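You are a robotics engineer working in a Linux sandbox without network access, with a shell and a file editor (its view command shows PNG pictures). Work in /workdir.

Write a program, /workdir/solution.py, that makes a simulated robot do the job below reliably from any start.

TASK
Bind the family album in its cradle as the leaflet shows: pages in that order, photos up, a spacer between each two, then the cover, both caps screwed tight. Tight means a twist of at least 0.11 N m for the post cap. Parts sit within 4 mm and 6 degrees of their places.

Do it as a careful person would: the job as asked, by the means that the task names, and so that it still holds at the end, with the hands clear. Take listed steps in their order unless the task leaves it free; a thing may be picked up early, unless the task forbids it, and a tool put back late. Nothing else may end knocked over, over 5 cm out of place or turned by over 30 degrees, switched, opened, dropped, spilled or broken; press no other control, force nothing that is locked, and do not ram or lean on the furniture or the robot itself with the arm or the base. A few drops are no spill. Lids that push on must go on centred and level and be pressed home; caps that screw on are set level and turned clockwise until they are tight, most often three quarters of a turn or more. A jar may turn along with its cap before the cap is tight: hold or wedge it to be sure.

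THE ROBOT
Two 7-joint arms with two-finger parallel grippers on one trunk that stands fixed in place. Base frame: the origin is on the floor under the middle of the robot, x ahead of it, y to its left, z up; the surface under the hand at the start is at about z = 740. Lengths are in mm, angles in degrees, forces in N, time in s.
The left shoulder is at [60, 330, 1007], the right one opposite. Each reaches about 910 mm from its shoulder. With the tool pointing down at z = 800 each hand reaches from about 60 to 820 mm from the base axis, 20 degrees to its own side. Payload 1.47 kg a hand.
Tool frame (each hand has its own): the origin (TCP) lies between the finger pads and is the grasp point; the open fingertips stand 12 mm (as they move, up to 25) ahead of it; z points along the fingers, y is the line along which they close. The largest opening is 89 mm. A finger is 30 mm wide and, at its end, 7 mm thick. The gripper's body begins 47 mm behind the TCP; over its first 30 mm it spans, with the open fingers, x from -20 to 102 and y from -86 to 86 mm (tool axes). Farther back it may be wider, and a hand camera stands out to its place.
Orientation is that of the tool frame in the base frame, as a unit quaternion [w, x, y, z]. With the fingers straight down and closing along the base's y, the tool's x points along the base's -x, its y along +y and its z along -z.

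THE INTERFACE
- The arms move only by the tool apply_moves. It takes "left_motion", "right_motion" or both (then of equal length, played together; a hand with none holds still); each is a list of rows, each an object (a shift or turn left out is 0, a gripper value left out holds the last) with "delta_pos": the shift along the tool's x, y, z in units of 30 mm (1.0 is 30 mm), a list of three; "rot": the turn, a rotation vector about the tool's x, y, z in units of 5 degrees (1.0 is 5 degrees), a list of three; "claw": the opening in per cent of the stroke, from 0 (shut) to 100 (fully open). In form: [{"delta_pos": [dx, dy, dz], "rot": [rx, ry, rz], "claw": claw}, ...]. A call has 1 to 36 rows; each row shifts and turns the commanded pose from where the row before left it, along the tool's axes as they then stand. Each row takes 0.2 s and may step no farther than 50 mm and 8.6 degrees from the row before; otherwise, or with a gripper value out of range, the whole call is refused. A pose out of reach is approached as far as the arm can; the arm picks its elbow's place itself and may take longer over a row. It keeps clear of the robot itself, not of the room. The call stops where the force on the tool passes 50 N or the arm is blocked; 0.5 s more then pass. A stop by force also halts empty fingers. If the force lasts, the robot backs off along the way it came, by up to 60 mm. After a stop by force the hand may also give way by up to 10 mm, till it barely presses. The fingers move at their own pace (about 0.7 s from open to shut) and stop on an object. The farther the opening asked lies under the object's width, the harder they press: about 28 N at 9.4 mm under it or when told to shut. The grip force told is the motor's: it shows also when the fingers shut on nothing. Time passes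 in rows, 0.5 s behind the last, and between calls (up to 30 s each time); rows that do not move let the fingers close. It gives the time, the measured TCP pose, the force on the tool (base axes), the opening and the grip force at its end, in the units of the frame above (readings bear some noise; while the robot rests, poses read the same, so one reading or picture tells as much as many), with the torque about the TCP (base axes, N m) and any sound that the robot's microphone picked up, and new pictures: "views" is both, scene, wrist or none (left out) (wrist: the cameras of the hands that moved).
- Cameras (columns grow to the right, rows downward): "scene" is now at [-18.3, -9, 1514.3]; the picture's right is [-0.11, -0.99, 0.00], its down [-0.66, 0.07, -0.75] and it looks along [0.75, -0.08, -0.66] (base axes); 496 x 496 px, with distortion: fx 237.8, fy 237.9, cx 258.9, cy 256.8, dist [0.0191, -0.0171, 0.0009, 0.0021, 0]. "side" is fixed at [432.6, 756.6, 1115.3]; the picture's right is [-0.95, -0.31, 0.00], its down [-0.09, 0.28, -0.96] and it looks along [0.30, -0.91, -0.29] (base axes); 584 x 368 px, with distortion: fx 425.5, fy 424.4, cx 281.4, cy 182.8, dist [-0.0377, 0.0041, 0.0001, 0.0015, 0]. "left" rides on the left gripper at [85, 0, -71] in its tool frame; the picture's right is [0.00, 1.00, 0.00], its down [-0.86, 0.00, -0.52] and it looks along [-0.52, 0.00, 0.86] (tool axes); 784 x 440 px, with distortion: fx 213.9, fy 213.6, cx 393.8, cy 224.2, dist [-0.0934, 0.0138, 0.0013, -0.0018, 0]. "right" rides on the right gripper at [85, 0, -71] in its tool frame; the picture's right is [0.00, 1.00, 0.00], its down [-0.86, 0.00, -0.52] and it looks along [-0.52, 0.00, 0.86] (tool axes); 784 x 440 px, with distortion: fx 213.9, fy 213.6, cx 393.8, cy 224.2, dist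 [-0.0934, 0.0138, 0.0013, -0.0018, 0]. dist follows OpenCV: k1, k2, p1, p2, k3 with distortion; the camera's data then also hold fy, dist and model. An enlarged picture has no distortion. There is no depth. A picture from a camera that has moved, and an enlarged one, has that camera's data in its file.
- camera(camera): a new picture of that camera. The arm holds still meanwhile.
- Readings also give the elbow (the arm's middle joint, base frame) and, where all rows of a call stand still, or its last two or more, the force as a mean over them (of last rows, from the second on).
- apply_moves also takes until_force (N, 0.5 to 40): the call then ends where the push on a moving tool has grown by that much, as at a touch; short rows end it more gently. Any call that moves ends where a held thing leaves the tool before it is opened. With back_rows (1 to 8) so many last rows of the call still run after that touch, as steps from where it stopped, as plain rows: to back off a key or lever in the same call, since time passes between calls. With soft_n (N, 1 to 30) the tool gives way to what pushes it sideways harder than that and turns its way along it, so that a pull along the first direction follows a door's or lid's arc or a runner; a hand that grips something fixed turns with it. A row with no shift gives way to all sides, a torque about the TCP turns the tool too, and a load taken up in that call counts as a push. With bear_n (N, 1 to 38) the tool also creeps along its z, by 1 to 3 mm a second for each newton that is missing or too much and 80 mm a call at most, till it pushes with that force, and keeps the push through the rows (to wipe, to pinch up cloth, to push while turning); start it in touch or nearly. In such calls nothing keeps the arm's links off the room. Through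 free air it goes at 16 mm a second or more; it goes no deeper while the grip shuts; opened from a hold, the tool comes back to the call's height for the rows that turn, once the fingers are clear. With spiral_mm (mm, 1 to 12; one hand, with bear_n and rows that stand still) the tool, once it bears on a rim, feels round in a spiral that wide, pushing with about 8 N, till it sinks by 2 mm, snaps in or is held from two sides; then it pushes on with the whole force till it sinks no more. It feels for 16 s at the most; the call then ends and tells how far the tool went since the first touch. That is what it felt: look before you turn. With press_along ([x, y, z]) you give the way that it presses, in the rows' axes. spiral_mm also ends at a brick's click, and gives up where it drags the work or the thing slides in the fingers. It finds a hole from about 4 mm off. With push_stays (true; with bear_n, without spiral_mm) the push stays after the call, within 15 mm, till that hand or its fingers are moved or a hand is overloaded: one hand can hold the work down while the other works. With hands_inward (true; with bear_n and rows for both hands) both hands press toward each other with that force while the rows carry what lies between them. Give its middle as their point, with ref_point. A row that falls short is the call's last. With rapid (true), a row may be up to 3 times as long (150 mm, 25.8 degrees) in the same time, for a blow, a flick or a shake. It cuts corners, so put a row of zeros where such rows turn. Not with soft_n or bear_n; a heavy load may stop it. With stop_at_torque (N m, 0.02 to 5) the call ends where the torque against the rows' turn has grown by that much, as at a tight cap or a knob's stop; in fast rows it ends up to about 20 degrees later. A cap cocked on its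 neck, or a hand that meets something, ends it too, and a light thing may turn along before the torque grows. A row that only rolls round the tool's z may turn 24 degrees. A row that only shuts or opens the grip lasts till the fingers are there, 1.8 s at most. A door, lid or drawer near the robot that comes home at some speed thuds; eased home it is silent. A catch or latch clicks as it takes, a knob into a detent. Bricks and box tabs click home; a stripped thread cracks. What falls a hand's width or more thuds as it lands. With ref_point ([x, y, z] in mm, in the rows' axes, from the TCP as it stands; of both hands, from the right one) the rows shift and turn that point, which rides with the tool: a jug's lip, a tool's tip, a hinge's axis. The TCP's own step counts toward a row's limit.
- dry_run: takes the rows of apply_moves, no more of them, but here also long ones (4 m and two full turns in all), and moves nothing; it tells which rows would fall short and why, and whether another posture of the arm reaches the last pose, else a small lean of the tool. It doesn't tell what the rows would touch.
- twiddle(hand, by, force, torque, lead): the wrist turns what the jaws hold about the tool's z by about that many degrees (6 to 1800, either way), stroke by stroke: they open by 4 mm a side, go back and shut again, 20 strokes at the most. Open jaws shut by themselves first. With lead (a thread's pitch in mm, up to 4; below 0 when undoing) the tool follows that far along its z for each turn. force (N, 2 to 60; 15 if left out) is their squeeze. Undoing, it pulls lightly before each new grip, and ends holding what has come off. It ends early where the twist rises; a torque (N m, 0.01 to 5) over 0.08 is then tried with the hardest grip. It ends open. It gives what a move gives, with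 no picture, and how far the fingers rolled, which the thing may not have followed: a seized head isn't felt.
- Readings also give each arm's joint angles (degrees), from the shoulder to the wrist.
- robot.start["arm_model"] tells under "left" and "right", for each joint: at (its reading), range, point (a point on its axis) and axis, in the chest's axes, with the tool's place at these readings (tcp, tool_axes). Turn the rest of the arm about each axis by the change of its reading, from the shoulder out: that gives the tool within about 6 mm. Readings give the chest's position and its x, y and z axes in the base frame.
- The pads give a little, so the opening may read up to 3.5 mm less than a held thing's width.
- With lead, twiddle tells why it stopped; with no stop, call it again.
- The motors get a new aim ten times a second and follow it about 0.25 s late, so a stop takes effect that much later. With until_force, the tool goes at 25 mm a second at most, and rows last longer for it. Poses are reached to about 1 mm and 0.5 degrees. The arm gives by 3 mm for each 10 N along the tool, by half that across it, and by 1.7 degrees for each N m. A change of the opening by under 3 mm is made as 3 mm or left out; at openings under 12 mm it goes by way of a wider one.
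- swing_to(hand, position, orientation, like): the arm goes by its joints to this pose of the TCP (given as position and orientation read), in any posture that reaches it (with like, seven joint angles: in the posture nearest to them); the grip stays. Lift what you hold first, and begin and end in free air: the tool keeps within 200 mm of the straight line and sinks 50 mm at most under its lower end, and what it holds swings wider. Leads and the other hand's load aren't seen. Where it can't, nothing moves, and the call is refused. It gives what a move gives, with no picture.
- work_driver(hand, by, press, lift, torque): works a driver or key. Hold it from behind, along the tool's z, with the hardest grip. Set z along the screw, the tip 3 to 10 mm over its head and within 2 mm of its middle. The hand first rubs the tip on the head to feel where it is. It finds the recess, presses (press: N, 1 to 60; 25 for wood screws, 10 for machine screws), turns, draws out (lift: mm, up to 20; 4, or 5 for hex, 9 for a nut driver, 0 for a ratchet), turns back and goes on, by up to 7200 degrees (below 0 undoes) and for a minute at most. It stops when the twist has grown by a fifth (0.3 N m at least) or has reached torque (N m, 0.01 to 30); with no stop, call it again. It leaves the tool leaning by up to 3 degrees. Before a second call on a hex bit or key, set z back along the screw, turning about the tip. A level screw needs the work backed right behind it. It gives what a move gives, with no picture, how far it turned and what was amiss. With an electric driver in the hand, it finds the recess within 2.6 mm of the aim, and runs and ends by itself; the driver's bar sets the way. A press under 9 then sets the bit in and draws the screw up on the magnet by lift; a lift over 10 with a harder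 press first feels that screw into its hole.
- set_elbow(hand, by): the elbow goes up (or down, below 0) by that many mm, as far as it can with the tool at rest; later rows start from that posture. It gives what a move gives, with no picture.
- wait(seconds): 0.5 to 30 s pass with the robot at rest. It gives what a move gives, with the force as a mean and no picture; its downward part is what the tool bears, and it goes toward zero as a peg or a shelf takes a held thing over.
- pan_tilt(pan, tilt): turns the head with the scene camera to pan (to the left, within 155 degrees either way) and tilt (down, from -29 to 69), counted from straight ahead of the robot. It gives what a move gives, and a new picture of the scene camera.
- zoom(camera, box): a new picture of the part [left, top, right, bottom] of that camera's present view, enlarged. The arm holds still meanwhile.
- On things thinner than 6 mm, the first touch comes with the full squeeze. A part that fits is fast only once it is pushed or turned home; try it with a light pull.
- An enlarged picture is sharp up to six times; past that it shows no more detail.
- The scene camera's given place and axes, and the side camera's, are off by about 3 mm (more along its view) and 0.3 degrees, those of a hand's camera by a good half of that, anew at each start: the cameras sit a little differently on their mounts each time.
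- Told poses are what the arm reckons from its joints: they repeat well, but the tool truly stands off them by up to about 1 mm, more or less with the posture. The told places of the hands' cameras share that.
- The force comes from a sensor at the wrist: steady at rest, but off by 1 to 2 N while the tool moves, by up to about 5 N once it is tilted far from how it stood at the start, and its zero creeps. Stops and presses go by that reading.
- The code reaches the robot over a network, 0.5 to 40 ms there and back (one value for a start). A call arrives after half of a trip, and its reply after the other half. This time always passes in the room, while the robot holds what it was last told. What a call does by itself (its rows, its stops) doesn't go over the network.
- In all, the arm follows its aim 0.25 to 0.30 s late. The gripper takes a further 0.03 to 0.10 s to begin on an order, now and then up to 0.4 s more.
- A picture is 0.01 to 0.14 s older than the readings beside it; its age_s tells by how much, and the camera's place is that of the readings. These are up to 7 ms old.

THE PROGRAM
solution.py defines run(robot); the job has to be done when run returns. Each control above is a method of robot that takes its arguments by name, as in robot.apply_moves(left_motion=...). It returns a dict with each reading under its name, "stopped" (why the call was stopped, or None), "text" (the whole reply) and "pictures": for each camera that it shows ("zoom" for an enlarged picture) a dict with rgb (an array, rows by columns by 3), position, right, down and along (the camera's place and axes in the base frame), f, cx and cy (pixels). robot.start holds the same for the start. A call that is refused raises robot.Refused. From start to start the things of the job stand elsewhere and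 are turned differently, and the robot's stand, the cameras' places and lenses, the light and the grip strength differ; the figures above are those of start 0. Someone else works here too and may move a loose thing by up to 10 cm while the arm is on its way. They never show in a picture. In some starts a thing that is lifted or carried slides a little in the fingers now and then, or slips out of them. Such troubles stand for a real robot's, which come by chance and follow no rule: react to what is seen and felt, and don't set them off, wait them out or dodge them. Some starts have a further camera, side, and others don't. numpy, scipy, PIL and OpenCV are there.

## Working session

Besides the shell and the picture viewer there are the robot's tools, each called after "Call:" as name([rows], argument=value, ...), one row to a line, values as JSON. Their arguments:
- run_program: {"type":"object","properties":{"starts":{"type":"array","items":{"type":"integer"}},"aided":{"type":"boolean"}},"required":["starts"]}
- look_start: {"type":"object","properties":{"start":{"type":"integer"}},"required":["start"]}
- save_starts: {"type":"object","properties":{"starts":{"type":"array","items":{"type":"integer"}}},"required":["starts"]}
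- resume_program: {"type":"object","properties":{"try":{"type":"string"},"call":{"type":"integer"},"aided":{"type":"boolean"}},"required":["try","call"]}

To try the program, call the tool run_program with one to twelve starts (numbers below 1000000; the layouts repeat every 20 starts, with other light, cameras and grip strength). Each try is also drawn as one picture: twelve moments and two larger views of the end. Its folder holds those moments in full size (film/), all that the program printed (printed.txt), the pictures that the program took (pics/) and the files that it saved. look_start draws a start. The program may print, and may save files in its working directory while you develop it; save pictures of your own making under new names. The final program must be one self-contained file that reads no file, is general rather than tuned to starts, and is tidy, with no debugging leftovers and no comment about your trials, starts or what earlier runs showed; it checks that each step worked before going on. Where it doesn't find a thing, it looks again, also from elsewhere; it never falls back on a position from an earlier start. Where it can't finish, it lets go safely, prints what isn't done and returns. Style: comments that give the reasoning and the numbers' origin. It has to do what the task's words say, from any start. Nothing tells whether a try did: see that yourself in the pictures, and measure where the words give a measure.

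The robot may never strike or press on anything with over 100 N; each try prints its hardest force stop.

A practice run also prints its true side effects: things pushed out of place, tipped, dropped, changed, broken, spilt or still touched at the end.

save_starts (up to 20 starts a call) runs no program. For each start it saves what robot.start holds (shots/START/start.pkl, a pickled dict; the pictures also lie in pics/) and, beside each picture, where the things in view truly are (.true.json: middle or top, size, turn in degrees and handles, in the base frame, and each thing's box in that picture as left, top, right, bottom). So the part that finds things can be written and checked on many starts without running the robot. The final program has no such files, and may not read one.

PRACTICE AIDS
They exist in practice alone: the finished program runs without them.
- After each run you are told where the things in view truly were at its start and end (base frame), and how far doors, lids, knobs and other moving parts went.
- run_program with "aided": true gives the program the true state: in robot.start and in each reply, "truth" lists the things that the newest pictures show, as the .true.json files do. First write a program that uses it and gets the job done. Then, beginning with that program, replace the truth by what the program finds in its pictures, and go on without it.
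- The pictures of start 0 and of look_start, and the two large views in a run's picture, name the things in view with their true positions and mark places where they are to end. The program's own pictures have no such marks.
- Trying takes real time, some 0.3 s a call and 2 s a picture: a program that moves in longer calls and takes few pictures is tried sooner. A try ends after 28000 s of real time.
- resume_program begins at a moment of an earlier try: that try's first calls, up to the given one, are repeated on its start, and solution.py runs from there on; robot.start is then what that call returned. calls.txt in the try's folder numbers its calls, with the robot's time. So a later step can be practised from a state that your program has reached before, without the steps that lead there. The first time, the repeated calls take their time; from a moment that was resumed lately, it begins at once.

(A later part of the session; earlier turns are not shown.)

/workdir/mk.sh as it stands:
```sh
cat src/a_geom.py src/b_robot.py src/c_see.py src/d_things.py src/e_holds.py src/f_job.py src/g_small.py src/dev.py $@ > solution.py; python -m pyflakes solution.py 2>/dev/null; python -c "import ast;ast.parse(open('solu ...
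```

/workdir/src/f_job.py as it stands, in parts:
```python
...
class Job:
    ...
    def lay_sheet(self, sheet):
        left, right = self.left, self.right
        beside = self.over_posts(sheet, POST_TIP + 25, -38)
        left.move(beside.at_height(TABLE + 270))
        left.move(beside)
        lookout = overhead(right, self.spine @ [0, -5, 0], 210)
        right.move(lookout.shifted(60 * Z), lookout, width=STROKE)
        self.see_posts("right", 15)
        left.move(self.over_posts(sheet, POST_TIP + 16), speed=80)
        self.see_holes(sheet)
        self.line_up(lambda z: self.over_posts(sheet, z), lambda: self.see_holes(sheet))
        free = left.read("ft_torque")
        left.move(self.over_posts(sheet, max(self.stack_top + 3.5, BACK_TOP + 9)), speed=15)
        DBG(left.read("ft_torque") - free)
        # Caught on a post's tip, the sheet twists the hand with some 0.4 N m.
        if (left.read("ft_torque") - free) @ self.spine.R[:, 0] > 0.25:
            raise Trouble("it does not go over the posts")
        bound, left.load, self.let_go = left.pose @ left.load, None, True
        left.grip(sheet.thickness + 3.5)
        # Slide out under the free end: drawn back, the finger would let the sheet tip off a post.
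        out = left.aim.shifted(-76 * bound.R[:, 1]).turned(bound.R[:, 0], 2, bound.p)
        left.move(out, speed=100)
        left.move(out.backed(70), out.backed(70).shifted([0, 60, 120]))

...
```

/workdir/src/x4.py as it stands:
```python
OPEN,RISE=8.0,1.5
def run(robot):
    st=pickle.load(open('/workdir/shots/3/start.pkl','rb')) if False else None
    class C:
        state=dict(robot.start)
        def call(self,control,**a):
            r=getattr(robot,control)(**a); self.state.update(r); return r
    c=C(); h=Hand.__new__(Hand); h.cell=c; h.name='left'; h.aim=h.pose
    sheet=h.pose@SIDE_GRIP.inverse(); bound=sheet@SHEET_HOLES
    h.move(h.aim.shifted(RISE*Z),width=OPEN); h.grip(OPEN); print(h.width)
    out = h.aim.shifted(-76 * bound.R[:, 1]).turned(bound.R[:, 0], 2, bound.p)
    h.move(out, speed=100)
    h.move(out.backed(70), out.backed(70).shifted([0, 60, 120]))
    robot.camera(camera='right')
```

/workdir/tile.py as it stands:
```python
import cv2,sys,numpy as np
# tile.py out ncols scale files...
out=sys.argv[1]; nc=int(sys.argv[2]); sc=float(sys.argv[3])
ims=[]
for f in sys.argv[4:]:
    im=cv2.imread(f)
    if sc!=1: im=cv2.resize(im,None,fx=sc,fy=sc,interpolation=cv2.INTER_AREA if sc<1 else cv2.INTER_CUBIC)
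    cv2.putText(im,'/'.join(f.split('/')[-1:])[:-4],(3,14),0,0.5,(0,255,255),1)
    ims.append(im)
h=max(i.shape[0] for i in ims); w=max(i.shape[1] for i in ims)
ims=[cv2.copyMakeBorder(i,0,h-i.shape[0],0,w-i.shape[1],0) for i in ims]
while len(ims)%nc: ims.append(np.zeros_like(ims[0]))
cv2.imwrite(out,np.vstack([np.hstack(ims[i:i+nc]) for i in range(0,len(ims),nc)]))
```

Call:
resume_program(try="029_start3", call=58, aided=true)

```text
start 3: the program ran to its end; ended at 98 s after 5 calls; force stops 0; side effects: none; picture: runs/030_start3/film.png
truly, at the start (base frame, mm): album page middle [493.0, -163.0, 840.0], turned -10.0 degrees; spacer strip middle [572.0, 435.0, 756.0], turned -90.0 degrees; album page middle [576.0, -178.0, 840.0], turned -10.0 degrees; spacer strip middle [572.0, 380.0, 756.0], turned -90.0 degrees; album page middle [452.0, -156.0, 840.0], turned -10.0 degrees; spacer strip middle [572.0, 325.0, 756.0], turned -90.0 degrees; album page middle [536.0, -171.0, 840.0], turned -10.0 degrees; album cover middle [611.0, -184.0, 840.0], turned 169.0 degrees; post cap middle [482.0, 415.0, 750.0], turned 90.0 degrees; post cap middle [482.0, 345.0, 750.0], turned 90.0 degrees; album back middle [560.0, 120.0, 800.0], turned -90.0 degrees; page rack middle [529.0, -170.0, 758.0], turned -100.0 degrees; binding cradle middle [560.0, 120.0, 765.0], turned -90.0 degrees; binding tray middle [550.0, 380.0, 747.0], turned -90.0 degrees
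truly, at the end (base frame, mm): album page middle [560.0, 115.0, 791.0], turned -89.0 degrees; spacer strip middle [572.0, 435.0, 756.0], turned -90.0 degrees; album page middle [576.0, -178.0, 840.0], turned -10.0 degrees; spacer strip middle [572.0, 380.0, 756.0], turned -90.0 degrees; album page middle [452.0, -156.0, 840.0], turned -10.0 degrees; spacer strip middle [572.0, 325.0, 756.0], turned -90.0 degrees; album page middle [536.0, -171.0, 840.0], turned -10.0 degrees; album cover middle [611.0, -184.0, 840.0], turned -6.0 degrees; post cap middle [482.0, 415.0, 750.0], turned 90.0 degrees; post cap middle [482.0, 345.0, 750.0], turned 90.0 degrees; album back middle [560.0, 115.0, 800.0], turned -89.0 degrees; binding cradle middle [560.0, 120.0, 765.0], turned -90.0 degrees; binding tray middle [550.0, 380.0, 747.0], turned -90.0 degrees; album leaflet middle [842.0, 213.0, 873.0], turned -106.0 degrees; page rack middle [529.0, -170.0, 758.0], turned -100.0 degrees
8.0
```

```bash
cd /workdir; sed -i 's/^OPEN,RISE=.*/OPEN,RISE=5.5,0/' src/x4.py; sh mk.sh src/x4.py
```

```text
(no output)
```

Call:
resume_program(try="029_start3", call=58, aided=true)

```text
start 3: the program ran to its end; ended at 98 s after 5 calls; force stops 0; side effects: none; picture: runs/031_start3/film.png
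truly, at the start (base frame, mm): album page middle [493.0, -163.0, 840.0], turned -10.0 degrees; spacer strip middle [572.0, 435.0, 756.0], turned -90.0 degrees; album page middle [576.0, -178.0, 840.0], turned -10.0 degrees; spacer strip middle [572.0, 380.0, 756.0], turned -90.0 degrees; album page middle [452.0, -156.0, 840.0], turned -10.0 degrees; spacer strip middle [572.0, 325.0, 756.0], turned -90.0 degrees; album page middle [536.0, -171.0, 840.0], turned -10.0 degrees; album cover middle [611.0, -184.0, 840.0], turned 169.0 degrees; post cap middle [482.0, 415.0, 750.0], turned 90.0 degrees; post cap middle [482.0, 345.0, 750.0], turned 90.0 degrees; album back middle [560.0, 120.0, 800.0], turned -90.0 degrees; page rack middle [529.0, -170.0, 758.0], turned -100.0 degrees; binding cradle middle [560.0, 120.0, 765.0], turned -90.0 degrees; binding tray middle [550.0, 380.0, 747.0], turned -90.0 degrees
truly, at the end (base frame, mm): album page middle [560.0, 112.0, 791.0], turned -89.0 degrees; spacer strip middle [572.0, 435.0, 756.0], turned -90.0 degrees; album page middle [576.0, -178.0, 840.0], turned -10.0 degrees; spacer strip middle [572.0, 380.0, 756.0], turned -90.0 degrees; album page middle [452.0, -156.0, 840.0], turned -10.0 degrees; spacer strip middle [572.0, 325.0, 756.0], turned -90.0 degrees; album page middle [536.0, -171.0, 840.0], turned -10.0 degrees; album cover middle [611.0, -184.0, 840.0], turned -6.0 degrees; post cap middle [482.0, 415.0, 750.0], turned 90.0 degrees; post cap middle [482.0, 345.0, 750.0], turned 90.0 degrees; album back middle [561.0, 113.0, 800.0], turned -89.0 degrees; binding cradle middle [560.0, 120.0, 765.0], turned -90.0 degrees; binding tray middle [550.0, 380.0, 747.0], turned -90.0 degrees; album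 leaflet middle [842.0, 213.0, 873.0], turned -106.0 degrees; page rack middle [529.0, -170.0, 758.0], turned -100.0 degrees
4.8
```

```bash
cd /workdir; sed -i 's/left.grip(sheet.thickness + 3.5)/left.grip(sheet.thickness + 5)/' src/f_job.py; sh mk.sh
```

```text
(no output)
```

Call:
run_program(starts=[9,10,11,12,13,14,15,16,17,18,19,3], aided=true)

```text
start 9: the program ran to its end; ended at 778 s after 487 calls; force stops 0; side effects: none; picture: runs/032_start9/film.png
truly, at the start (base frame, mm): album page middle [445.0, -256.0, 840.0], turned -4.0 degrees; spacer strip middle [560.0, 331.0, 756.0], turned -101.0 degrees; album page middle [529.0, -263.0, 840.0], turned -4.0 degrees; spacer strip middle [549.0, 277.0, 756.0], turned -101.0 degrees; album page middle [403.0, -253.0, 840.0], turned -4.0 degrees; spacer strip middle [539.0, 223.0, 756.0], turned -101.0 degrees; album page middle [489.0, -260.0, 840.0], turned -4.0 degrees; album cover middle [565.0, -266.0, 840.0], turned 175.0 degrees; post cap middle [467.0, 328.0, 750.0], turned 79.0 degrees; post cap middle [455.0, 259.0, 750.0], turned 79.0 degrees; album back middle [510.0, 20.0, 800.0], turned -90.0 degrees; binding cradle middle [510.0, 20.0, 765.0], turned -90.0 degrees; page rack middle [481.0, -259.0, 758.0], turned -94.0 degrees; binding tray middle [528.0, 281.0, 747.0], turned -101.0 degrees
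truly, at the end (base frame, mm): album page middle [509.0, 20.0, 790.0], turned -91.0 degrees; spacer strip middle [511.0, 98.0, 801.0], turned -90.0 degrees; album page middle [509.0, 19.0, 795.0], turned -90.0 degrees; spacer strip middle [510.0, 98.0, 796.0], turned -90.0 degrees; album page middle [510.0, 20.0, 800.0], turned -90.0 degrees; spacer strip middle [511.0, 98.0, 791.0], turned -91.0 degrees; album page middle [510.0, 20.0, 804.0], turned -90.0 degrees; album cover middle [511.0, 20.0, 806.0], turned -90.0 degrees; post cap middle [550.0, 98.0, 813.0], turned 20.0 degrees; post cap middle [470.0, 98.0, 813.0], turned 3.0 degrees; page rack middle [481.0, -259.0, 758.0], turned -94.0 degrees
page 4: it is not where it was seen
The album is bound.

start 10: the program ran to its end; ended at 764 s after 470 calls; force stops 0; side effects: none; picture: runs/032_start10/film.png
truly, at the start (base frame, mm): album page middle [488.0, -243.0, 840.0], turned 17.0 degrees; spacer strip middle [544.0, 378.0, 756.0], turned -94.0 degrees; album page middle [568.0, -219.0, 840.0], turned 17.0 degrees; spacer strip middle [540.0, 323.0, 756.0], turned -94.0 degrees; album page middle [447.0, -255.0, 840.0], turned 17.0 degrees; spacer strip middle [537.0, 268.0, 756.0], turned -94.0 degrees; album page middle [529.0, -231.0, 840.0], turned 17.0 degrees; album cover middle [602.0, -209.0, 840.0], turned -164.0 degrees; post cap middle [453.0, 364.0, 750.0], turned 86.0 degrees; post cap middle [448.0, 294.0, 750.0], turned 86.0 degrees; album back middle [560.0, 70.0, 800.0], turned -90.0 degrees; binding cradle middle [560.0, 70.0, 765.0], turned -90.0 degrees; binding tray middle [518.0, 325.0, 747.0], turned -94.0 degrees
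truly, at the end (base frame, mm): album page middle [559.0, 70.0, 790.0], turned -91.0 degrees; spacer strip middle [561.0, 149.0, 796.0], turned -91.0 degrees; album page middle [559.0, 70.0, 795.0], turned -91.0 degrees; spacer strip middle [562.0, 148.0, 791.0], turned -91.0 degrees; album page middle [560.0, 71.0, 800.0], turned -91.0 degrees; spacer strip middle [561.0, 149.0, 801.0], turned -91.0 degrees; album page middle [560.0, 71.0, 804.0], turned -91.0 degrees; album cover middle [559.0, 71.0, 806.0], turned -91.0 degrees; post cap middle [601.0, 148.0, 813.0], turned 55.0 degrees; post cap middle [521.0, 149.0, 813.0], turned 40.0 degrees; binding tray middle [518.0, 325.0, 747.0], turned -94.0 degrees
The album is bound.

start 11: the program ran to its end; ended at 819 s after 509 calls; force stops 0; side effects: none; picture: runs/032_start11/film.png
truly, at the start (base frame, mm): album page middle [483.0, -146.0, 840.0], turned -1.0 degrees; spacer strip middle [557.0, 434.0, 756.0], turned -93.0 degrees; album page middle [567.0, -147.0, 840.0], turned -1.0 degrees; spacer strip middle [554.0, 379.0, 756.0], turned -93.0 degrees; album page middle [441.0, -145.0, 840.0], turned -1.0 degrees; spacer strip middle [551.0, 325.0, 756.0], turned -93.0 degrees; album page middle [526.0, -146.0, 840.0], turned -1.0 degrees; album cover middle [602.0, -148.0, 840.0], turned 178.0 degrees; post cap middle [451.0, 433.0, 750.0], turned -115.0 degrees; post cap middle [462.0, 349.0, 750.0], turned 87.0 degrees; page rack middle [519.0, -146.0, 758.0], turned -91.0 degrees; album back middle [560.0, 120.0, 800.0], turned -90.0 degrees; binding cradle middle [560.0, 120.0, 765.0], turned -90.0 degrees; binding tray middle [532.0, 381.0, 747.0], turned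 -93.0 degrees
truly, at the end (base frame, mm): album page middle [559.0, 120.0, 790.0], turned -91.0 degrees; spacer strip middle [561.0, 199.0, 801.0], turned -91.0 degrees; album page middle [559.0, 121.0, 795.0], turned -91.0 degrees; spacer strip middle [562.0, 199.0, 796.0], turned -91.0 degrees; album page middle [559.0, 121.0, 800.0], turned -91.0 degrees; spacer strip middle [561.0, 199.0, 791.0], turned -91.0 degrees; album page middle [560.0, 121.0, 804.0], turned -91.0 degrees; album cover middle [560.0, 121.0, 806.0], turned -91.0 degrees; post cap middle [521.0, 199.0, 813.0], turned 178.0 degrees; post cap middle [601.0, 198.0, 813.0], turned 28.0 degrees; binding tray middle [539.0, 382.0, 747.0], turned -92.0 degrees
the near cap: it is not in the left hand
the near cap: it is not in the left hand
The album is bound.

start 12: the program ran to its end; ended at 752 s after 470 calls; force stops 0; side effects: none; picture: runs/032_start12/film.png
truly, at the start (base frame, mm): album page middle [510.0, -208.0, 840.0], turned -20.0 degrees; spacer strip middle [571.0, 371.0, 756.0], turned -106.0 degrees; album page middle [589.0, -237.0, 840.0], turned -20.0 degrees; spacer strip middle [556.0, 318.0, 756.0], turned -106.0 degrees; album page middle [471.0, -193.0, 840.0], turned -20.0 degrees; spacer strip middle [541.0, 265.0, 756.0], turned -106.0 degrees; album page middle [551.0, -223.0, 840.0], turned -20.0 degrees; album cover middle [622.0, -249.0, 840.0], turned 159.0 degrees; post cap middle [461.0, 358.0, 750.0], turned 148.0 degrees; post cap middle [460.0, 308.0, 750.0], turned 74.0 degrees; page rack middle [544.0, -220.0, 758.0], turned -110.0 degrees; album back middle [560.0, 70.0, 800.0], turned -90.0 degrees; binding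 cradle middle [560.0, 70.0, 765.0], turned -90.0 degrees
truly, at the end (base frame, mm): album page middle [559.0, 71.0, 790.0], turned -90.0 degrees; spacer strip middle [561.0, 149.0, 801.0], turned -90.0 degrees; album page middle [560.0, 70.0, 795.0], turned -90.0 degrees; spacer strip middle [561.0, 149.0, 796.0], turned -90.0 degrees; album page middle [560.0, 71.0, 800.0], turned -90.0 degrees; spacer strip middle [560.0, 149.0, 791.0], turned -91.0 degrees; album page middle [560.0, 71.0, 804.0], turned -90.0 degrees; album cover middle [560.0, 71.0, 806.0], turned -90.0 degrees; post cap middle [520.0, 149.0, 813.0], turned 99.0 degrees; post cap middle [600.0, 148.0, 813.0], turned 33.0 degrees; binding tray middle [535.0, 324.0, 747.0], turned -106.0 degrees
truly, parts that move: brown carton back bottom flap turns from 90 (shut) to 0 (open) degrees: 0 at the start, 0 to 0 on the way, 0 at the end; brown carton left bottom flap turns from 90 (shut) to 0 (open) degrees: 0 at the start, 0 to 0 on the way, 0 at the end
The album is bound.

start 13: the program ran to its end; ended at 953 s after 628 calls; force stops 0; side effects: none; picture: runs/032_start13/film.png
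truly, at the start (base frame, mm): album page middle [627.0, -202.0, 840.0], turned 3.0 degrees; spacer strip middle [784.0, 367.0, 756.0], turned -114.0 degrees; album page middle [711.0, -198.0, 840.0], turned 3.0 degrees; spacer strip middle [762.0, 316.0, 756.0], turned -114.0 degrees; album page middle [585.0, -204.0, 840.0], turned 3.0 degrees; spacer strip middle [740.0, 266.0, 756.0], turned -114.0 degrees; album page middle [670.0, -200.0, 840.0], turned 3.0 degrees; album cover middle [746.0, -196.0, 840.0], turned -178.0 degrees; post cap middle [693.0, 385.0, 750.0], turned 66.0 degrees; post cap middle [665.0, 321.0, 750.0], turned 66.0 degrees; page rack middle [663.0, -200.0, 758.0], turned -87.0 degrees
truly, at the end (base frame, mm): album page middle [709.0, 71.0, 790.0], turned -90.0 degrees; spacer strip middle [710.0, 150.0, 796.0], turned -89.0 degrees; album page middle [710.0, 71.0, 795.0], turned -89.0 degrees; spacer strip middle [709.0, 150.0, 801.0], turned -89.0 degrees; album page middle [710.0, 72.0, 800.0], turned -89.0 degrees; spacer strip middle [710.0, 150.0, 791.0], turned -90.0 degrees; album page middle [710.0, 72.0, 804.0], turned -89.0 degrees; album cover middle [710.0, 72.0, 806.0], turned -89.0 degrees; post cap middle [669.0, 149.0, 813.0], turned 41.0 degrees; post cap middle [749.0, 149.0, 813.0], turned 63.0 degrees
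page 1: the right hand did not get to [ 631. -226.  978.]: stopped in row 5 (right hand): the held thing left the tool; the commanded pose is now the measured one
page 4: the right hand did not get to [ 672. -225.  978.]: stopped in row 5 (right hand): the held thing left the tool; the commanded pose is now the measured one
the far cap: it does not go on its post
the far cap: the left hand did not get to [670. 318. 875.]: stopped in row 1 (left hand): the held thing left the tool; the commanded pose is now the measured one
the far cap: it is not in the left hand
The album is bound.

start 14: the program ran to its end; ended at 774 s after 465 calls; force stops 0; side effects: none; picture: runs/032_start14/film.png
truly, at the start (base frame, mm): album page middle [548.0, -226.0, 840.0], turned 0.0 degrees; spacer strip middle [625.0, 385.0, 756.0], turned -97.0 degrees; album page middle [632.0, -226.0, 840.0], turned 0.0 degrees; spacer strip middle [618.0, 330.0, 756.0], turned -97.0 degrees; album page middle [506.0, -226.0, 840.0], turned 0.0 degrees; spacer strip middle [612.0, 275.0, 756.0], turned -97.0 degrees; album page middle [591.0, -226.0, 840.0], turned 0.0 degrees; album cover middle [667.0, -226.0, 840.0], turned 179.0 degrees; post cap middle [533.0, 375.0, 750.0], turned 83.0 degrees; post cap middle [525.0, 306.0, 750.0], turned 83.0 degrees; album back middle [610.0, 70.0, 800.0], turned -90.0 degrees; page rack middle [584.0, -226.0, 758.0], turned -90.0 degrees; binding cradle middle [610.0, 70.0, 765.0], turned -90.0 degrees
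truly, at the end (base frame, mm): album page middle [609.0, 71.0, 790.0], turned -90.0 degrees; spacer strip middle [610.0, 150.0, 801.0], turned -90.0 degrees; album page middle [609.0, 71.0, 795.0], turned -90.0 degrees; spacer strip middle [610.0, 150.0, 796.0], turned -90.0 degrees; album page middle [609.0, 72.0, 800.0], turned -90.0 degrees; spacer strip middle [610.0, 149.0, 791.0], turned -90.0 degrees; album page middle [609.0, 72.0, 804.0], turned -90.0 degrees; album cover middle [610.0, 72.0, 806.0], turned -90.0 degrees; post cap middle [649.0, 149.0, 813.0], turned 24.0 degrees; post cap middle [569.0, 149.0, 813.0], turned 15.0 degrees
The album is bound.

start 15: the program ran to its end; ended at 737 s after 463 calls; force stops 0; side effects: none; picture: runs/032_start15/film.png
truly, at the start (base frame, mm): album page middle [485.0, -277.0, 840.0], turned 0.0 degrees; spacer strip middle [629.0, 318.0, 756.0], turned -98.0 degrees; album page middle [569.0, -277.0, 840.0], turned 0.0 degrees; spacer strip middle [622.0, 264.0, 756.0], turned -98.0 degrees; album page middle [443.0, -277.0, 840.0], turned 0.0 degrees; spacer strip middle [614.0, 209.0, 756.0], turned -98.0 degrees; album page middle [528.0, -277.0, 840.0], turned 0.0 degrees; album cover middle [604.0, -277.0, 840.0], turned 179.0 degrees; post cap middle [537.0, 311.0, 750.0], turned 82.0 degrees; post cap middle [528.0, 241.0, 750.0], turned 82.0 degrees; album back middle [560.0, 20.0, 800.0], turned -90.0 degrees; binding cradle middle [560.0, 20.0, 765.0], turned -90.0 degrees; page rack middle [521.0, -277.0, 758.0], turned -90.0 degrees; binding tray middle [600.0, 267.0, 747.0], turned -98.0 degrees
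truly, at the end (base frame, mm): album page middle [560.0, 20.0, 790.0], turned -91.0 degrees; spacer strip middle [561.0, 98.0, 801.0], turned -91.0 degrees; album page middle [559.0, 20.0, 795.0], turned -91.0 degrees; spacer strip middle [561.0, 98.0, 796.0], turned -91.0 degrees; album page middle [560.0, 20.0, 800.0], turned -91.0 degrees; spacer strip middle [561.0, 98.0, 791.0], turned -91.0 degrees; album page middle [560.0, 20.0, 804.0], turned -91.0 degrees; album cover middle [560.0, 21.0, 806.0], turned -91.0 degrees; post cap middle [521.0, 99.0, 813.0], turned 21.0 degrees; post cap middle [601.0, 98.0, 813.0], turned 18.0 degrees; page rack middle [521.0, -277.0, 758.0], turned -90.0 degrees
The album is bound.

start 16: the program ran to its end; ended at 132 s after 100 calls; force stops 0; side effects: none; picture: runs/032_start16/film.png
truly, at the start (base frame, mm): album page middle [475.0, -338.0, 840.0], turned 22.0 degrees; spacer strip middle [577.0, 278.0, 756.0], turned -103.0 degrees; album page middle [553.0, -306.0, 840.0], turned 22.0 degrees; spacer strip middle [565.0, 225.0, 756.0], turned -103.0 degrees; album page middle [436.0, -354.0, 840.0], turned 22.0 degrees; spacer strip middle [552.0, 171.0, 756.0], turned -103.0 degrees; album page middle [515.0, -321.0, 840.0], turned 22.0 degrees; album cover middle [586.0, -292.0, 840.0], turned -158.0 degrees; post cap middle [485.0, 279.0, 750.0], turned 77.0 degrees; post cap middle [459.0, 227.0, 750.0], turned 143.0 degrees; album back middle [560.0, -30.0, 800.0], turned -90.0 degrees; binding cradle middle [560.0, -30.0, 765.0], turned -90.0 degrees; binding tray middle [543.0, 230.0, 747.0], turned -103.0 degrees; page rack middle [508.0, -324.0, 758.0], turned -68.0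 degrees; checked napkin middle [709.0, -633.0, 760.0], its own corners [[637.0, -584.0, 741.0], [678.0, -693.0, 741.0], [677.0, -669.0, 778.0], [765.0, -512.0, 743.0]], 22% lying open; album leaflet middle [855.0, 57.0, 873.0], turned -107.0 degrees
truly, at the end (base frame, mm): album page middle [475.0, -338.0, 840.0], turned 22.0 degrees; spacer strip middle [577.0, 278.0, 756.0], turned -103.0 degrees; album page middle [553.0, -306.0, 840.0], turned 22.0 degrees; spacer strip middle [565.0, 225.0, 756.0], turned -103.0 degrees; album page middle [436.0, -354.0, 840.0], turned 22.0 degrees; spacer strip middle [552.0, 171.0, 756.0], turned -103.0 degrees; album page middle [515.0, -321.0, 840.0], turned 22.0 degrees; album cover middle [586.0, -292.0, 840.0], turned -158.0 degrees; post cap middle [485.0, 279.0, 750.0], turned 77.0 degrees; post cap middle [459.0, 227.0, 750.0], turned 143.0 degrees; page rack middle [508.0, -324.0, 758.0], turned -68.0 degrees
reading the leaflet and finding the album: the album has moved
reading the leaflet and finding the album: the album has moved
reading the leaflet and finding the album: the album has moved
reading the leaflet and finding the album: the album has moved
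reading the leaflet and finding the album: the album has moved
reading the leaflet and finding the album: the album has moved
reading the leaflet and finding the album: the album has moved
reading the leaflet and finding the album: the album has moved
Not done: reading the leaflet and finding the album; page 1; spacer 1; page 2; spacer 2; page 3; spacer 3; page 4; the cover; squaring the album in its cradle; the far cap; the near cap; the last check of the album's place

start 17: the program ran to its end; ended at 383 s after 240 calls; force stops 0; side effects: none; picture: runs/032_start17/film.png
truly, at the start (base frame, mm): album page middle [578.0, -229.0, 840.0], turned 18.0 degrees; spacer strip middle [677.0, 380.0, 756.0], turned -92.0 degrees; album page middle [658.0, -204.0, 840.0], turned 18.0 degrees; spacer strip middle [675.0, 325.0, 756.0], turned -92.0 degrees; album page middle [538.0, -242.0, 840.0], turned 18.0 degrees; spacer strip middle [673.0, 271.0, 756.0], turned -92.0 degrees; album page middle [620.0, -216.0, 840.0], turned 18.0 degrees; album cover middle [692.0, -193.0, 840.0], turned -163.0 degrees; post cap middle [586.0, 364.0, 750.0], turned 88.0 degrees; post cap middle [584.0, 294.0, 750.0], turned 88.0 degrees; page rack middle [613.0, -218.0, 758.0], turned -72.0 degrees; album back middle [660.0, 70.0, 800.0], turned -90.0 degrees; binding cradle middle [660.0, 70.0, 765.0], turned -90.0 degrees
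truly, at the end (base frame, mm): album page middle [660.0, 63.0, 791.0], turned -89.0 degrees; spacer strip middle [677.0, 380.0, 756.0], turned -92.0 degrees; album page middle [660.0, 63.0, 796.0], turned -89.0 degrees; spacer strip middle [675.0, 325.0, 756.0], turned -92.0 degrees; album page middle [538.0, -242.0, 840.0], turned 18.0 degrees; spacer strip middle [660.0, 142.0, 792.0], turned -89.0 degrees; album page middle [620.0, -216.0, 840.0], turned 18.0 degrees; album cover middle [692.0, -193.0, 840.0], turned 22.0 degrees; post cap middle [586.0, 364.0, 750.0], turned 88.0 degrees; post cap middle [584.0, 294.0, 750.0], turned 88.0 degrees
truly, parts that move: brown carton back bottom flap turns from 90 (shut) to 0 (open) degrees: 0 at the start, 0 to 0 on the way, 0 at the end
spacer 2: it has moved
spacer 2: it has moved
spacer 2: it has moved
spacer 2: it has moved
spacer 2: it has moved
spacer 2: it has moved
spacer 2: it has moved
spacer 2: it has moved
Not done: spacer 2; page 3; spacer 3; page 4; the cover; squaring the album in its cradle; the far cap; the near cap; the last check of the album's place

start 18: the program ran to its end; ended at 636 s after 445 calls; force stops 0; side effects: none; picture: runs/032_start18/film.png
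truly, at the start (base frame, mm): album page middle [510.0, -227.0, 840.0], turned 0.0 degrees; spacer strip middle [565.0, 381.0, 756.0], turned -92.0 degrees; album page middle [594.0, -227.0, 840.0], turned 0.0 degrees; spacer strip middle [563.0, 326.0, 756.0], turned -92.0 degrees; album page middle [468.0, -227.0, 840.0], turned 0.0 degrees; spacer strip middle [561.0, 271.0, 756.0], turned -92.0 degrees; album page middle [553.0, -227.0, 840.0], turned 0.0 degrees; album cover middle [629.0, -228.0, 840.0], turned 179.0 degrees; post cap middle [474.0, 364.0, 750.0], turned 88.0 degrees; post cap middle [472.0, 294.0, 750.0], turned 88.0 degrees; album back middle [560.0, 70.0, 800.0], turned -90.0 degrees; binding cradle middle [560.0, 70.0, 765.0], turned -90.0 degrees; binding tray middle [541.0, 327.0, 747.0], turned -92.0 degrees; page rack middle [546.0, -227.0, 758.0], turned -90.0 degrees
truly, at the end (base frame, mm): album page middle [560.0, 71.0, 790.0], turned -90.0 degrees; spacer strip middle [561.0, 149.0, 801.0], turned -90.0 degrees; album page middle [560.0, 70.0, 795.0], turned -90.0 degrees; spacer strip middle [561.0, 149.0, 791.0], turned -90.0 degrees; album page middle [560.0, 71.0, 800.0], turned -90.0 degrees; spacer strip middle [560.0, 149.0, 796.0], turned -90.0 degrees; album page middle [560.0, 71.0, 803.0], turned -90.0 degrees; album cover middle [560.0, 71.0, 806.0], turned -90.0 degrees; post cap middle [475.0, 364.0, 750.0], turned 88.0 degrees; post cap middle [472.0, 336.0, 750.0], turned -84.0 degrees; binding tray middle [541.0, 327.0, 747.0], turned -92.0 degrees
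page 4: the right hand did not get to [ 551. -251.  977.]: stopped in row 5 (right hand): the held thing left the tool; the commanded pose is now the measured one
the far cap: it is not in the left hand
the far cap: the fingers met something beside it
the far cap: the right hand did not get to [531.  71. 933.]: 4 mm and 0 degrees short
the far cap: the fingers met something beside it
the far cap: the fingers met something beside it
the far cap: the fingers met something beside it
the far cap: the fingers met something beside it
the far cap: the fingers met something beside it
Not done: the far cap; the near cap; the last check of the album's place

start 19: the program ran to its end; ended at 562 s after 384 calls; force stops 0; side effects: none; picture: runs/032_start19/film.png
truly, at the start (base frame, mm): album page middle [561.0, -338.0, 840.0], turned 10.0 degrees; spacer strip middle [647.0, 280.0, 756.0], turned -96.0 degrees; album page middle [644.0, -323.0, 840.0], turned 10.0 degrees; spacer strip middle [641.0, 225.0, 756.0], turned -96.0 degrees; album page middle [520.0, -345.0, 840.0], turned 10.0 degrees; spacer strip middle [635.0, 171.0, 756.0], turned -96.0 degrees; album page middle [604.0, -330.0, 840.0], turned 10.0 degrees; album cover middle [679.0, -317.0, 840.0], turned -171.0 degrees; post cap middle [556.0, 270.0, 750.0], turned 84.0 degrees; post cap middle [548.0, 200.0, 750.0], turned 84.0 degrees; album back middle [610.0, -30.0, 800.0], turned -90.0 degrees; binding cradle middle [610.0, -30.0, 765.0], turned -90.0 degrees; page rack middle [597.0, -331.0, 758.0], turned -80.0 degrees
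truly, at the end (base frame, mm): album page middle [610.0, -38.0, 791.0], turned -89.0 degrees; spacer strip middle [647.0, 280.0, 756.0], turned -96.0 degrees; album page middle [610.0, -39.0, 796.0], turned -89.0 degrees; spacer strip middle [610.0, 40.0, 797.0], turned -89.0 degrees; album page middle [610.0, -39.0, 801.0], turned -89.0 degrees; spacer strip middle [610.0, 40.0, 792.0], turned -89.0 degrees; album page middle [604.0, -330.0, 840.0], turned 10.0 degrees; album cover middle [679.0, -317.0, 840.0], turned 10.0 degrees; post cap middle [556.0, 270.0, 750.0], turned 84.0 degrees; post cap middle [548.0, 200.0, 750.0], turned 84.0 degrees
spacer 2: it has moved
spacer 2: it has moved
spacer 3: it has moved
spacer 3: it has moved
spacer 3: it has moved
spacer 3: it has moved
spacer 3: it has moved
spacer 3: it has moved
spacer 3: it has moved
spacer 3: it has moved
Not done: spacer 3; page 4; the cover; squaring the album in its cradle; the far cap; the near cap; the last check of the album's place

start 3: the program ran to its end; ended at 297 s after 227 calls; force stops 0; side effects: none; picture: runs/032_start3/film.png
truly, at the start (base frame, mm): album page middle [493.0, -163.0, 840.0], turned -10.0 degrees; spacer strip middle [572.0, 435.0, 756.0], turned -90.0 degrees; album page middle [576.0, -178.0, 840.0], turned -10.0 degrees; spacer strip middle [572.0, 380.0, 756.0], turned -90.0 degrees; album page middle [452.0, -156.0, 840.0], turned -10.0 degrees; spacer strip middle [572.0, 325.0, 756.0], turned -90.0 degrees; album page middle [536.0, -171.0, 840.0], turned -10.0 degrees; album cover middle [611.0, -184.0, 840.0], turned 169.0 degrees; post cap middle [482.0, 415.0, 750.0], turned 90.0 degrees; post cap middle [482.0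, 345.0, 750.0], turned 90.0 degrees; album back middle [560.0, 120.0, 800.0], turned -90.0 degrees; page rack middle [529.0, -170.0, 758.0], turned -100.0 degrees; binding cradle middle [560.0, 120.0, 765.0], turned -90.0 degrees; binding tray middle [550.0, 380.0, 747.0], turned -90.0 degrees
truly, at the end (base frame, mm): album page middle [560.0, 113.0, 791.0], turned -89.0 degrees; spacer strip middle [572.0, 435.0, 756.0], turned -90.0 degrees; album page middle [560.0, 112.0, 796.0], turned -89.0 degrees; spacer strip middle [559.0, 190.0, 797.0], turned -89.0 degrees; album page middle [452.0, -156.0, 840.0], turned -10.0 degrees; spacer strip middle [560.0, 192.0, 792.0], turned -89.0 degrees; album page middle [536.0, -171.0, 840.0], turned -10.0 degrees; album cover middle [611.0, -184.0, 840.0], turned -6.0 degrees; post cap middle [482.0, 415.0, 750.0], turned 90.0 degrees; post cap middle [482.0, 345.0, 750.0], turned 90.0 degrees; binding tray middle [550.0, 380.0, 747.0], turned -90.0 degrees
page 3: it is not where it was seen
page 3: it is not where it was seen
page 3: it is not where it was seen
page 3: it is not where it was seen
page 3: it is not where it was seen
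page 3: it is not where it was seen
page 3: it is not where it was seen
page 3: it is not where it was seen
Not done: page 3; spacer 3; page 4; the cover; squaring the album in its cradle; the far cap; the near cap; the last check of the album's place
```

```bash
cd /workdir; for s in 16 17 19 3 9; do echo S$s; grep '#' runs/032_start$s/log.txt | grep -B3 TROUBLE | cut -c1-170 | head -14; done
```

```text
S16
   #2 see_leaflet: 0.73 0.89
   #3 locate: see_album 0.63 1.00 p[565.59 -37.86 788.  ] r[ 0.   0.  -0.4] moved p[-54.41 -39.46   0.  ] r[ 0.   0.  -0.4]
   #4 locate: calibrate 0.28 1.00 p[560.77 -38.91 789.74] r[0. 0. 0.] moved p[-4.81 -1.08  1.74] r[0.  0.  0.4]
   #4 attempt: TROUBLE reading the leaflet and finding the album the album has moved
   #6 see_leaflet: 0.73 1.00
   #7 locate: see_album 0.63 1.00 p[565.57 -37.77 788.  ] r[ 0.   0.  -0.3] moved p[-54.43 -39.37   0.  ] r[ 0.   0.  -0.3]
   #8 locate: calibrate 0.27 1.00 p[560.6  -38.9  789.67] r[0. 0. 0.] moved p[-4.96 -1.15  1.67] r[0.  0.  0.4]
   #8 attempt: TROUBLE reading the leaflet and finding the album the album has moved
   #10 see_leaflet: 0.72 1.00
   #11 locate: see_album 0.63 1.00 p[565.76 -37.8  788.  ] r[ 0.   0.  -0.4] moved p[-54.24 -39.4    0.  ] r[ 0.   0.  -0.4]
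   #12 locate: calibrate 0.27 1.00 p[560.66 -38.92 789.63] r[0. 0. 0.] moved p[-5.09 -1.16  1.63] r[0.  0.  0.4]
   #12 attempt: TROUBLE reading the leaflet and finding the album the album has moved
   #14 see_leaflet: 0.73 1.00
   #15 locate: see_album 0.63 1.00 p[565.62 -37.79 788.  ] r[ 0.   0.  -0.3] moved p[-54.38 -39.39   0.  ] r[ 0.   0.  -0.3]
S17
   #30 locate: check_stack 0.80 0.89 p[658.42 140.82 796.29] r[-0.   0.8  0.8] moved p[-0.69 -2.11  1.29] r[ 0.   0.8 -0.1]
   #31 see_spacer: 0.54 0.91 p[559.8  476.53 755.28] r[  0.    0.  -34.3]
   #32 locate: take_spacer 0.03 0.40 p[567.51 488.4  754.41] r[  0.2   0.6 -36.9] moved p[-0.33 14.14 -0.87] r[ 0.   0.7 -2.6]
   #32 attempt: TROUBLE spacer 2 it has moved
--
   #34 see_spacer: 0.31 0.77 p[651.69 218.53 797.26] r[  0.    0.  -56.1]
   #35 see_spacer: 0.55 1.00 p[561.99 473.75 755.46] r[  0.    0.  -34.4]
   #36 locate: take_spacer 0.02 0.39 p[573.22 483.89 755.44] r[ -0.3  -1.  -34.5] moved p[ 3.54 14.71 -0.02] r[-0.  -1.  -0.1]
   #36 attempt: TROUBLE spacer 2 it has moved
--
   #38 see_spacer: 0.52 0.91 p[626.76 258.77 799.85] r[  0.    0.  -56.2]
   #38 locate: find_part 0.55 0.75 p[655.26 326.8  755.  ] r[ 0.   0.  -2.1] moved p[-1.15 -0.46  0.  ] r[ 0.   0.  -1.2]
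   #39 locate: take_spacer 0.08 0.44 p[625.68 267.94 800.27] r[ -0.4  -0.7 -55.3] moved p[-8.22  4.21  0.43] r[ 0.  -0.7  0.9]
   #39 attempt: TROUBLE spacer 2 it has moved
S19
   #31 locate: check_stack 0.77 0.98 p[608.96  38.43 797.12] r[-0.   0.6  1. ] moved p[-0.73 -2.85  2.12] r[0.  0.6 0.3]
   #32 see_spacer: 0.52 0.77 p[545.4  396.01 759.39] r[  0.    0.  -43.8]
   #33 locate: take_spacer 0.04 0.29 p[553.77 407.67 758.97] r[ -0.   -0.  -43.5] moved p[-2.04 14.21 -0.42] r[ 0.  -0.   0.3]
   #33 attempt: TROUBLE spacer 2 it has moved
--
   #35 see_spacer: 0.24 0.73 p[628.83 112.12 798.71] r[  0.    0.  -66.3]
   #36 see_spacer: 0.53 0.77 p[543.38 399.03 754.9 ] r[  0.    0.  -43.5]
   #37 locate: take_spacer 0.04 0.19 p[546.1  410.77 754.62] r[  0.3   0.8 -49.8] moved p[-6.11 10.38 -0.28] r[ 0.   0.8 -6.3]
   #37 attempt: TROUBLE spacer 2 it has moved
--
   #55 lookouts: 0.68 p[625. 230. 755.] r[ 0.  0. -6.]
   #56 see_spacer: 0.52 0.86 p[550.98 396.67 755.35] r[  0.    0.  -44.1]
   #57 locate: take_spacer 0.04 0.28 p[557.78 406.5  754.67] r[  0.2   0.4 -49.3] moved p[-1.96 11.79 -0.69] r[ 0.   0.4 -5.3]
   #57 attempt: TROUBLE spacer 3 it has moved
S3
   #35 add_spacer: True [-0.2   0.22  0.85]
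   #36 locate: check_stack 0.73 1.00 p[558.48 189.85 799.01] r[-0.   0.2  1.2] moved p[-0.29 -0.76  1.01] r[0.  0.2 0.1]
   #37 draw_sheet: 0.66 0.94 [ 461.71 -157.41  929.85] 5.53 [0.04 0.03 0.5 ]
   #37 attempt: TROUBLE page 3 it is not where it was seen
   #39 see_rack: [0.81, 0.77, 0.68]
   #40 draw_sheet: 0.64 0.97 [ 462.07 -157.33  929.67] 5.47 [0.03 0.02 0.52]
   #40 attempt: TROUBLE page 3 it is not where it was seen
   #42 see_rack: [0.81, 0.77, 0.68]
   #43 draw_sheet: 0.62 0.94 [ 461.94 -157.49  929.69] 5.57 [0.03 0.02 0.53]
   #43 attempt: TROUBLE page 3 it is not where it was seen
   #45 see_rack: [0.81, 0.77, 0.68]
   #46 draw_sheet: 0.64 0.97 [ 461.74 -157.4   929.92] 5.49 [0.03 0.02 0.52]
   #46 attempt: TROUBLE page 3 it is not where it was seen
   #48 see_rack: [0.81, 0.77, 0.68]
S9
   #49 add_spacer: False [-0.15  0.22  0.22]
   #50 locate: check_stack 0.68 1.00 p[509.01  87.   803.08] r[-0.   0.6  1. ] moved p[ 0.33 -0.58  0.08] r[-0.   0.6  0.4]
   #51 draw_sheet: 0.57 0.56 [ 496.66 -252.44  929.44] 1.53 [0.01 0.53]
   #51 attempt: TROUBLE page 4 it is not where it was seen
```

```bash
cd /workdir; R=runs/032_start; python tile.py v/a.png 3 0.8 ${R}16/004*.jpg ${R}17/031*.jpg ${R}19/032*.jpg ${R}3/037*.jpg ${R}3/039*.jpg ${R}9/051*.jpg; sed -n '/#51 attempt/,/#56/p' ${R}9/log.txt | grep '#' | cut -c1-170
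```

```text
   #51 attempt: TROUBLE page 4 it is not where it was seen
   #53 see_rack: [0.8, 0.7]
   #54 draw_sheet: 0.55 0.94 [ 496.02 -259.41  929.28] 5.36 [0.   0.43]
   #55 locate: pass_sheet 0.62 0.98 p[ 519.27  -40.16 1035.16] r[-69.4 -69.5 -69.2] moved p[-0.79 -0.62  0.71] r[ 0.  -0.   0.1]
   #56 find_posts: 0.71 1.00 p[508.92  89.05 814.58] r[0.  0.  0.6]
```

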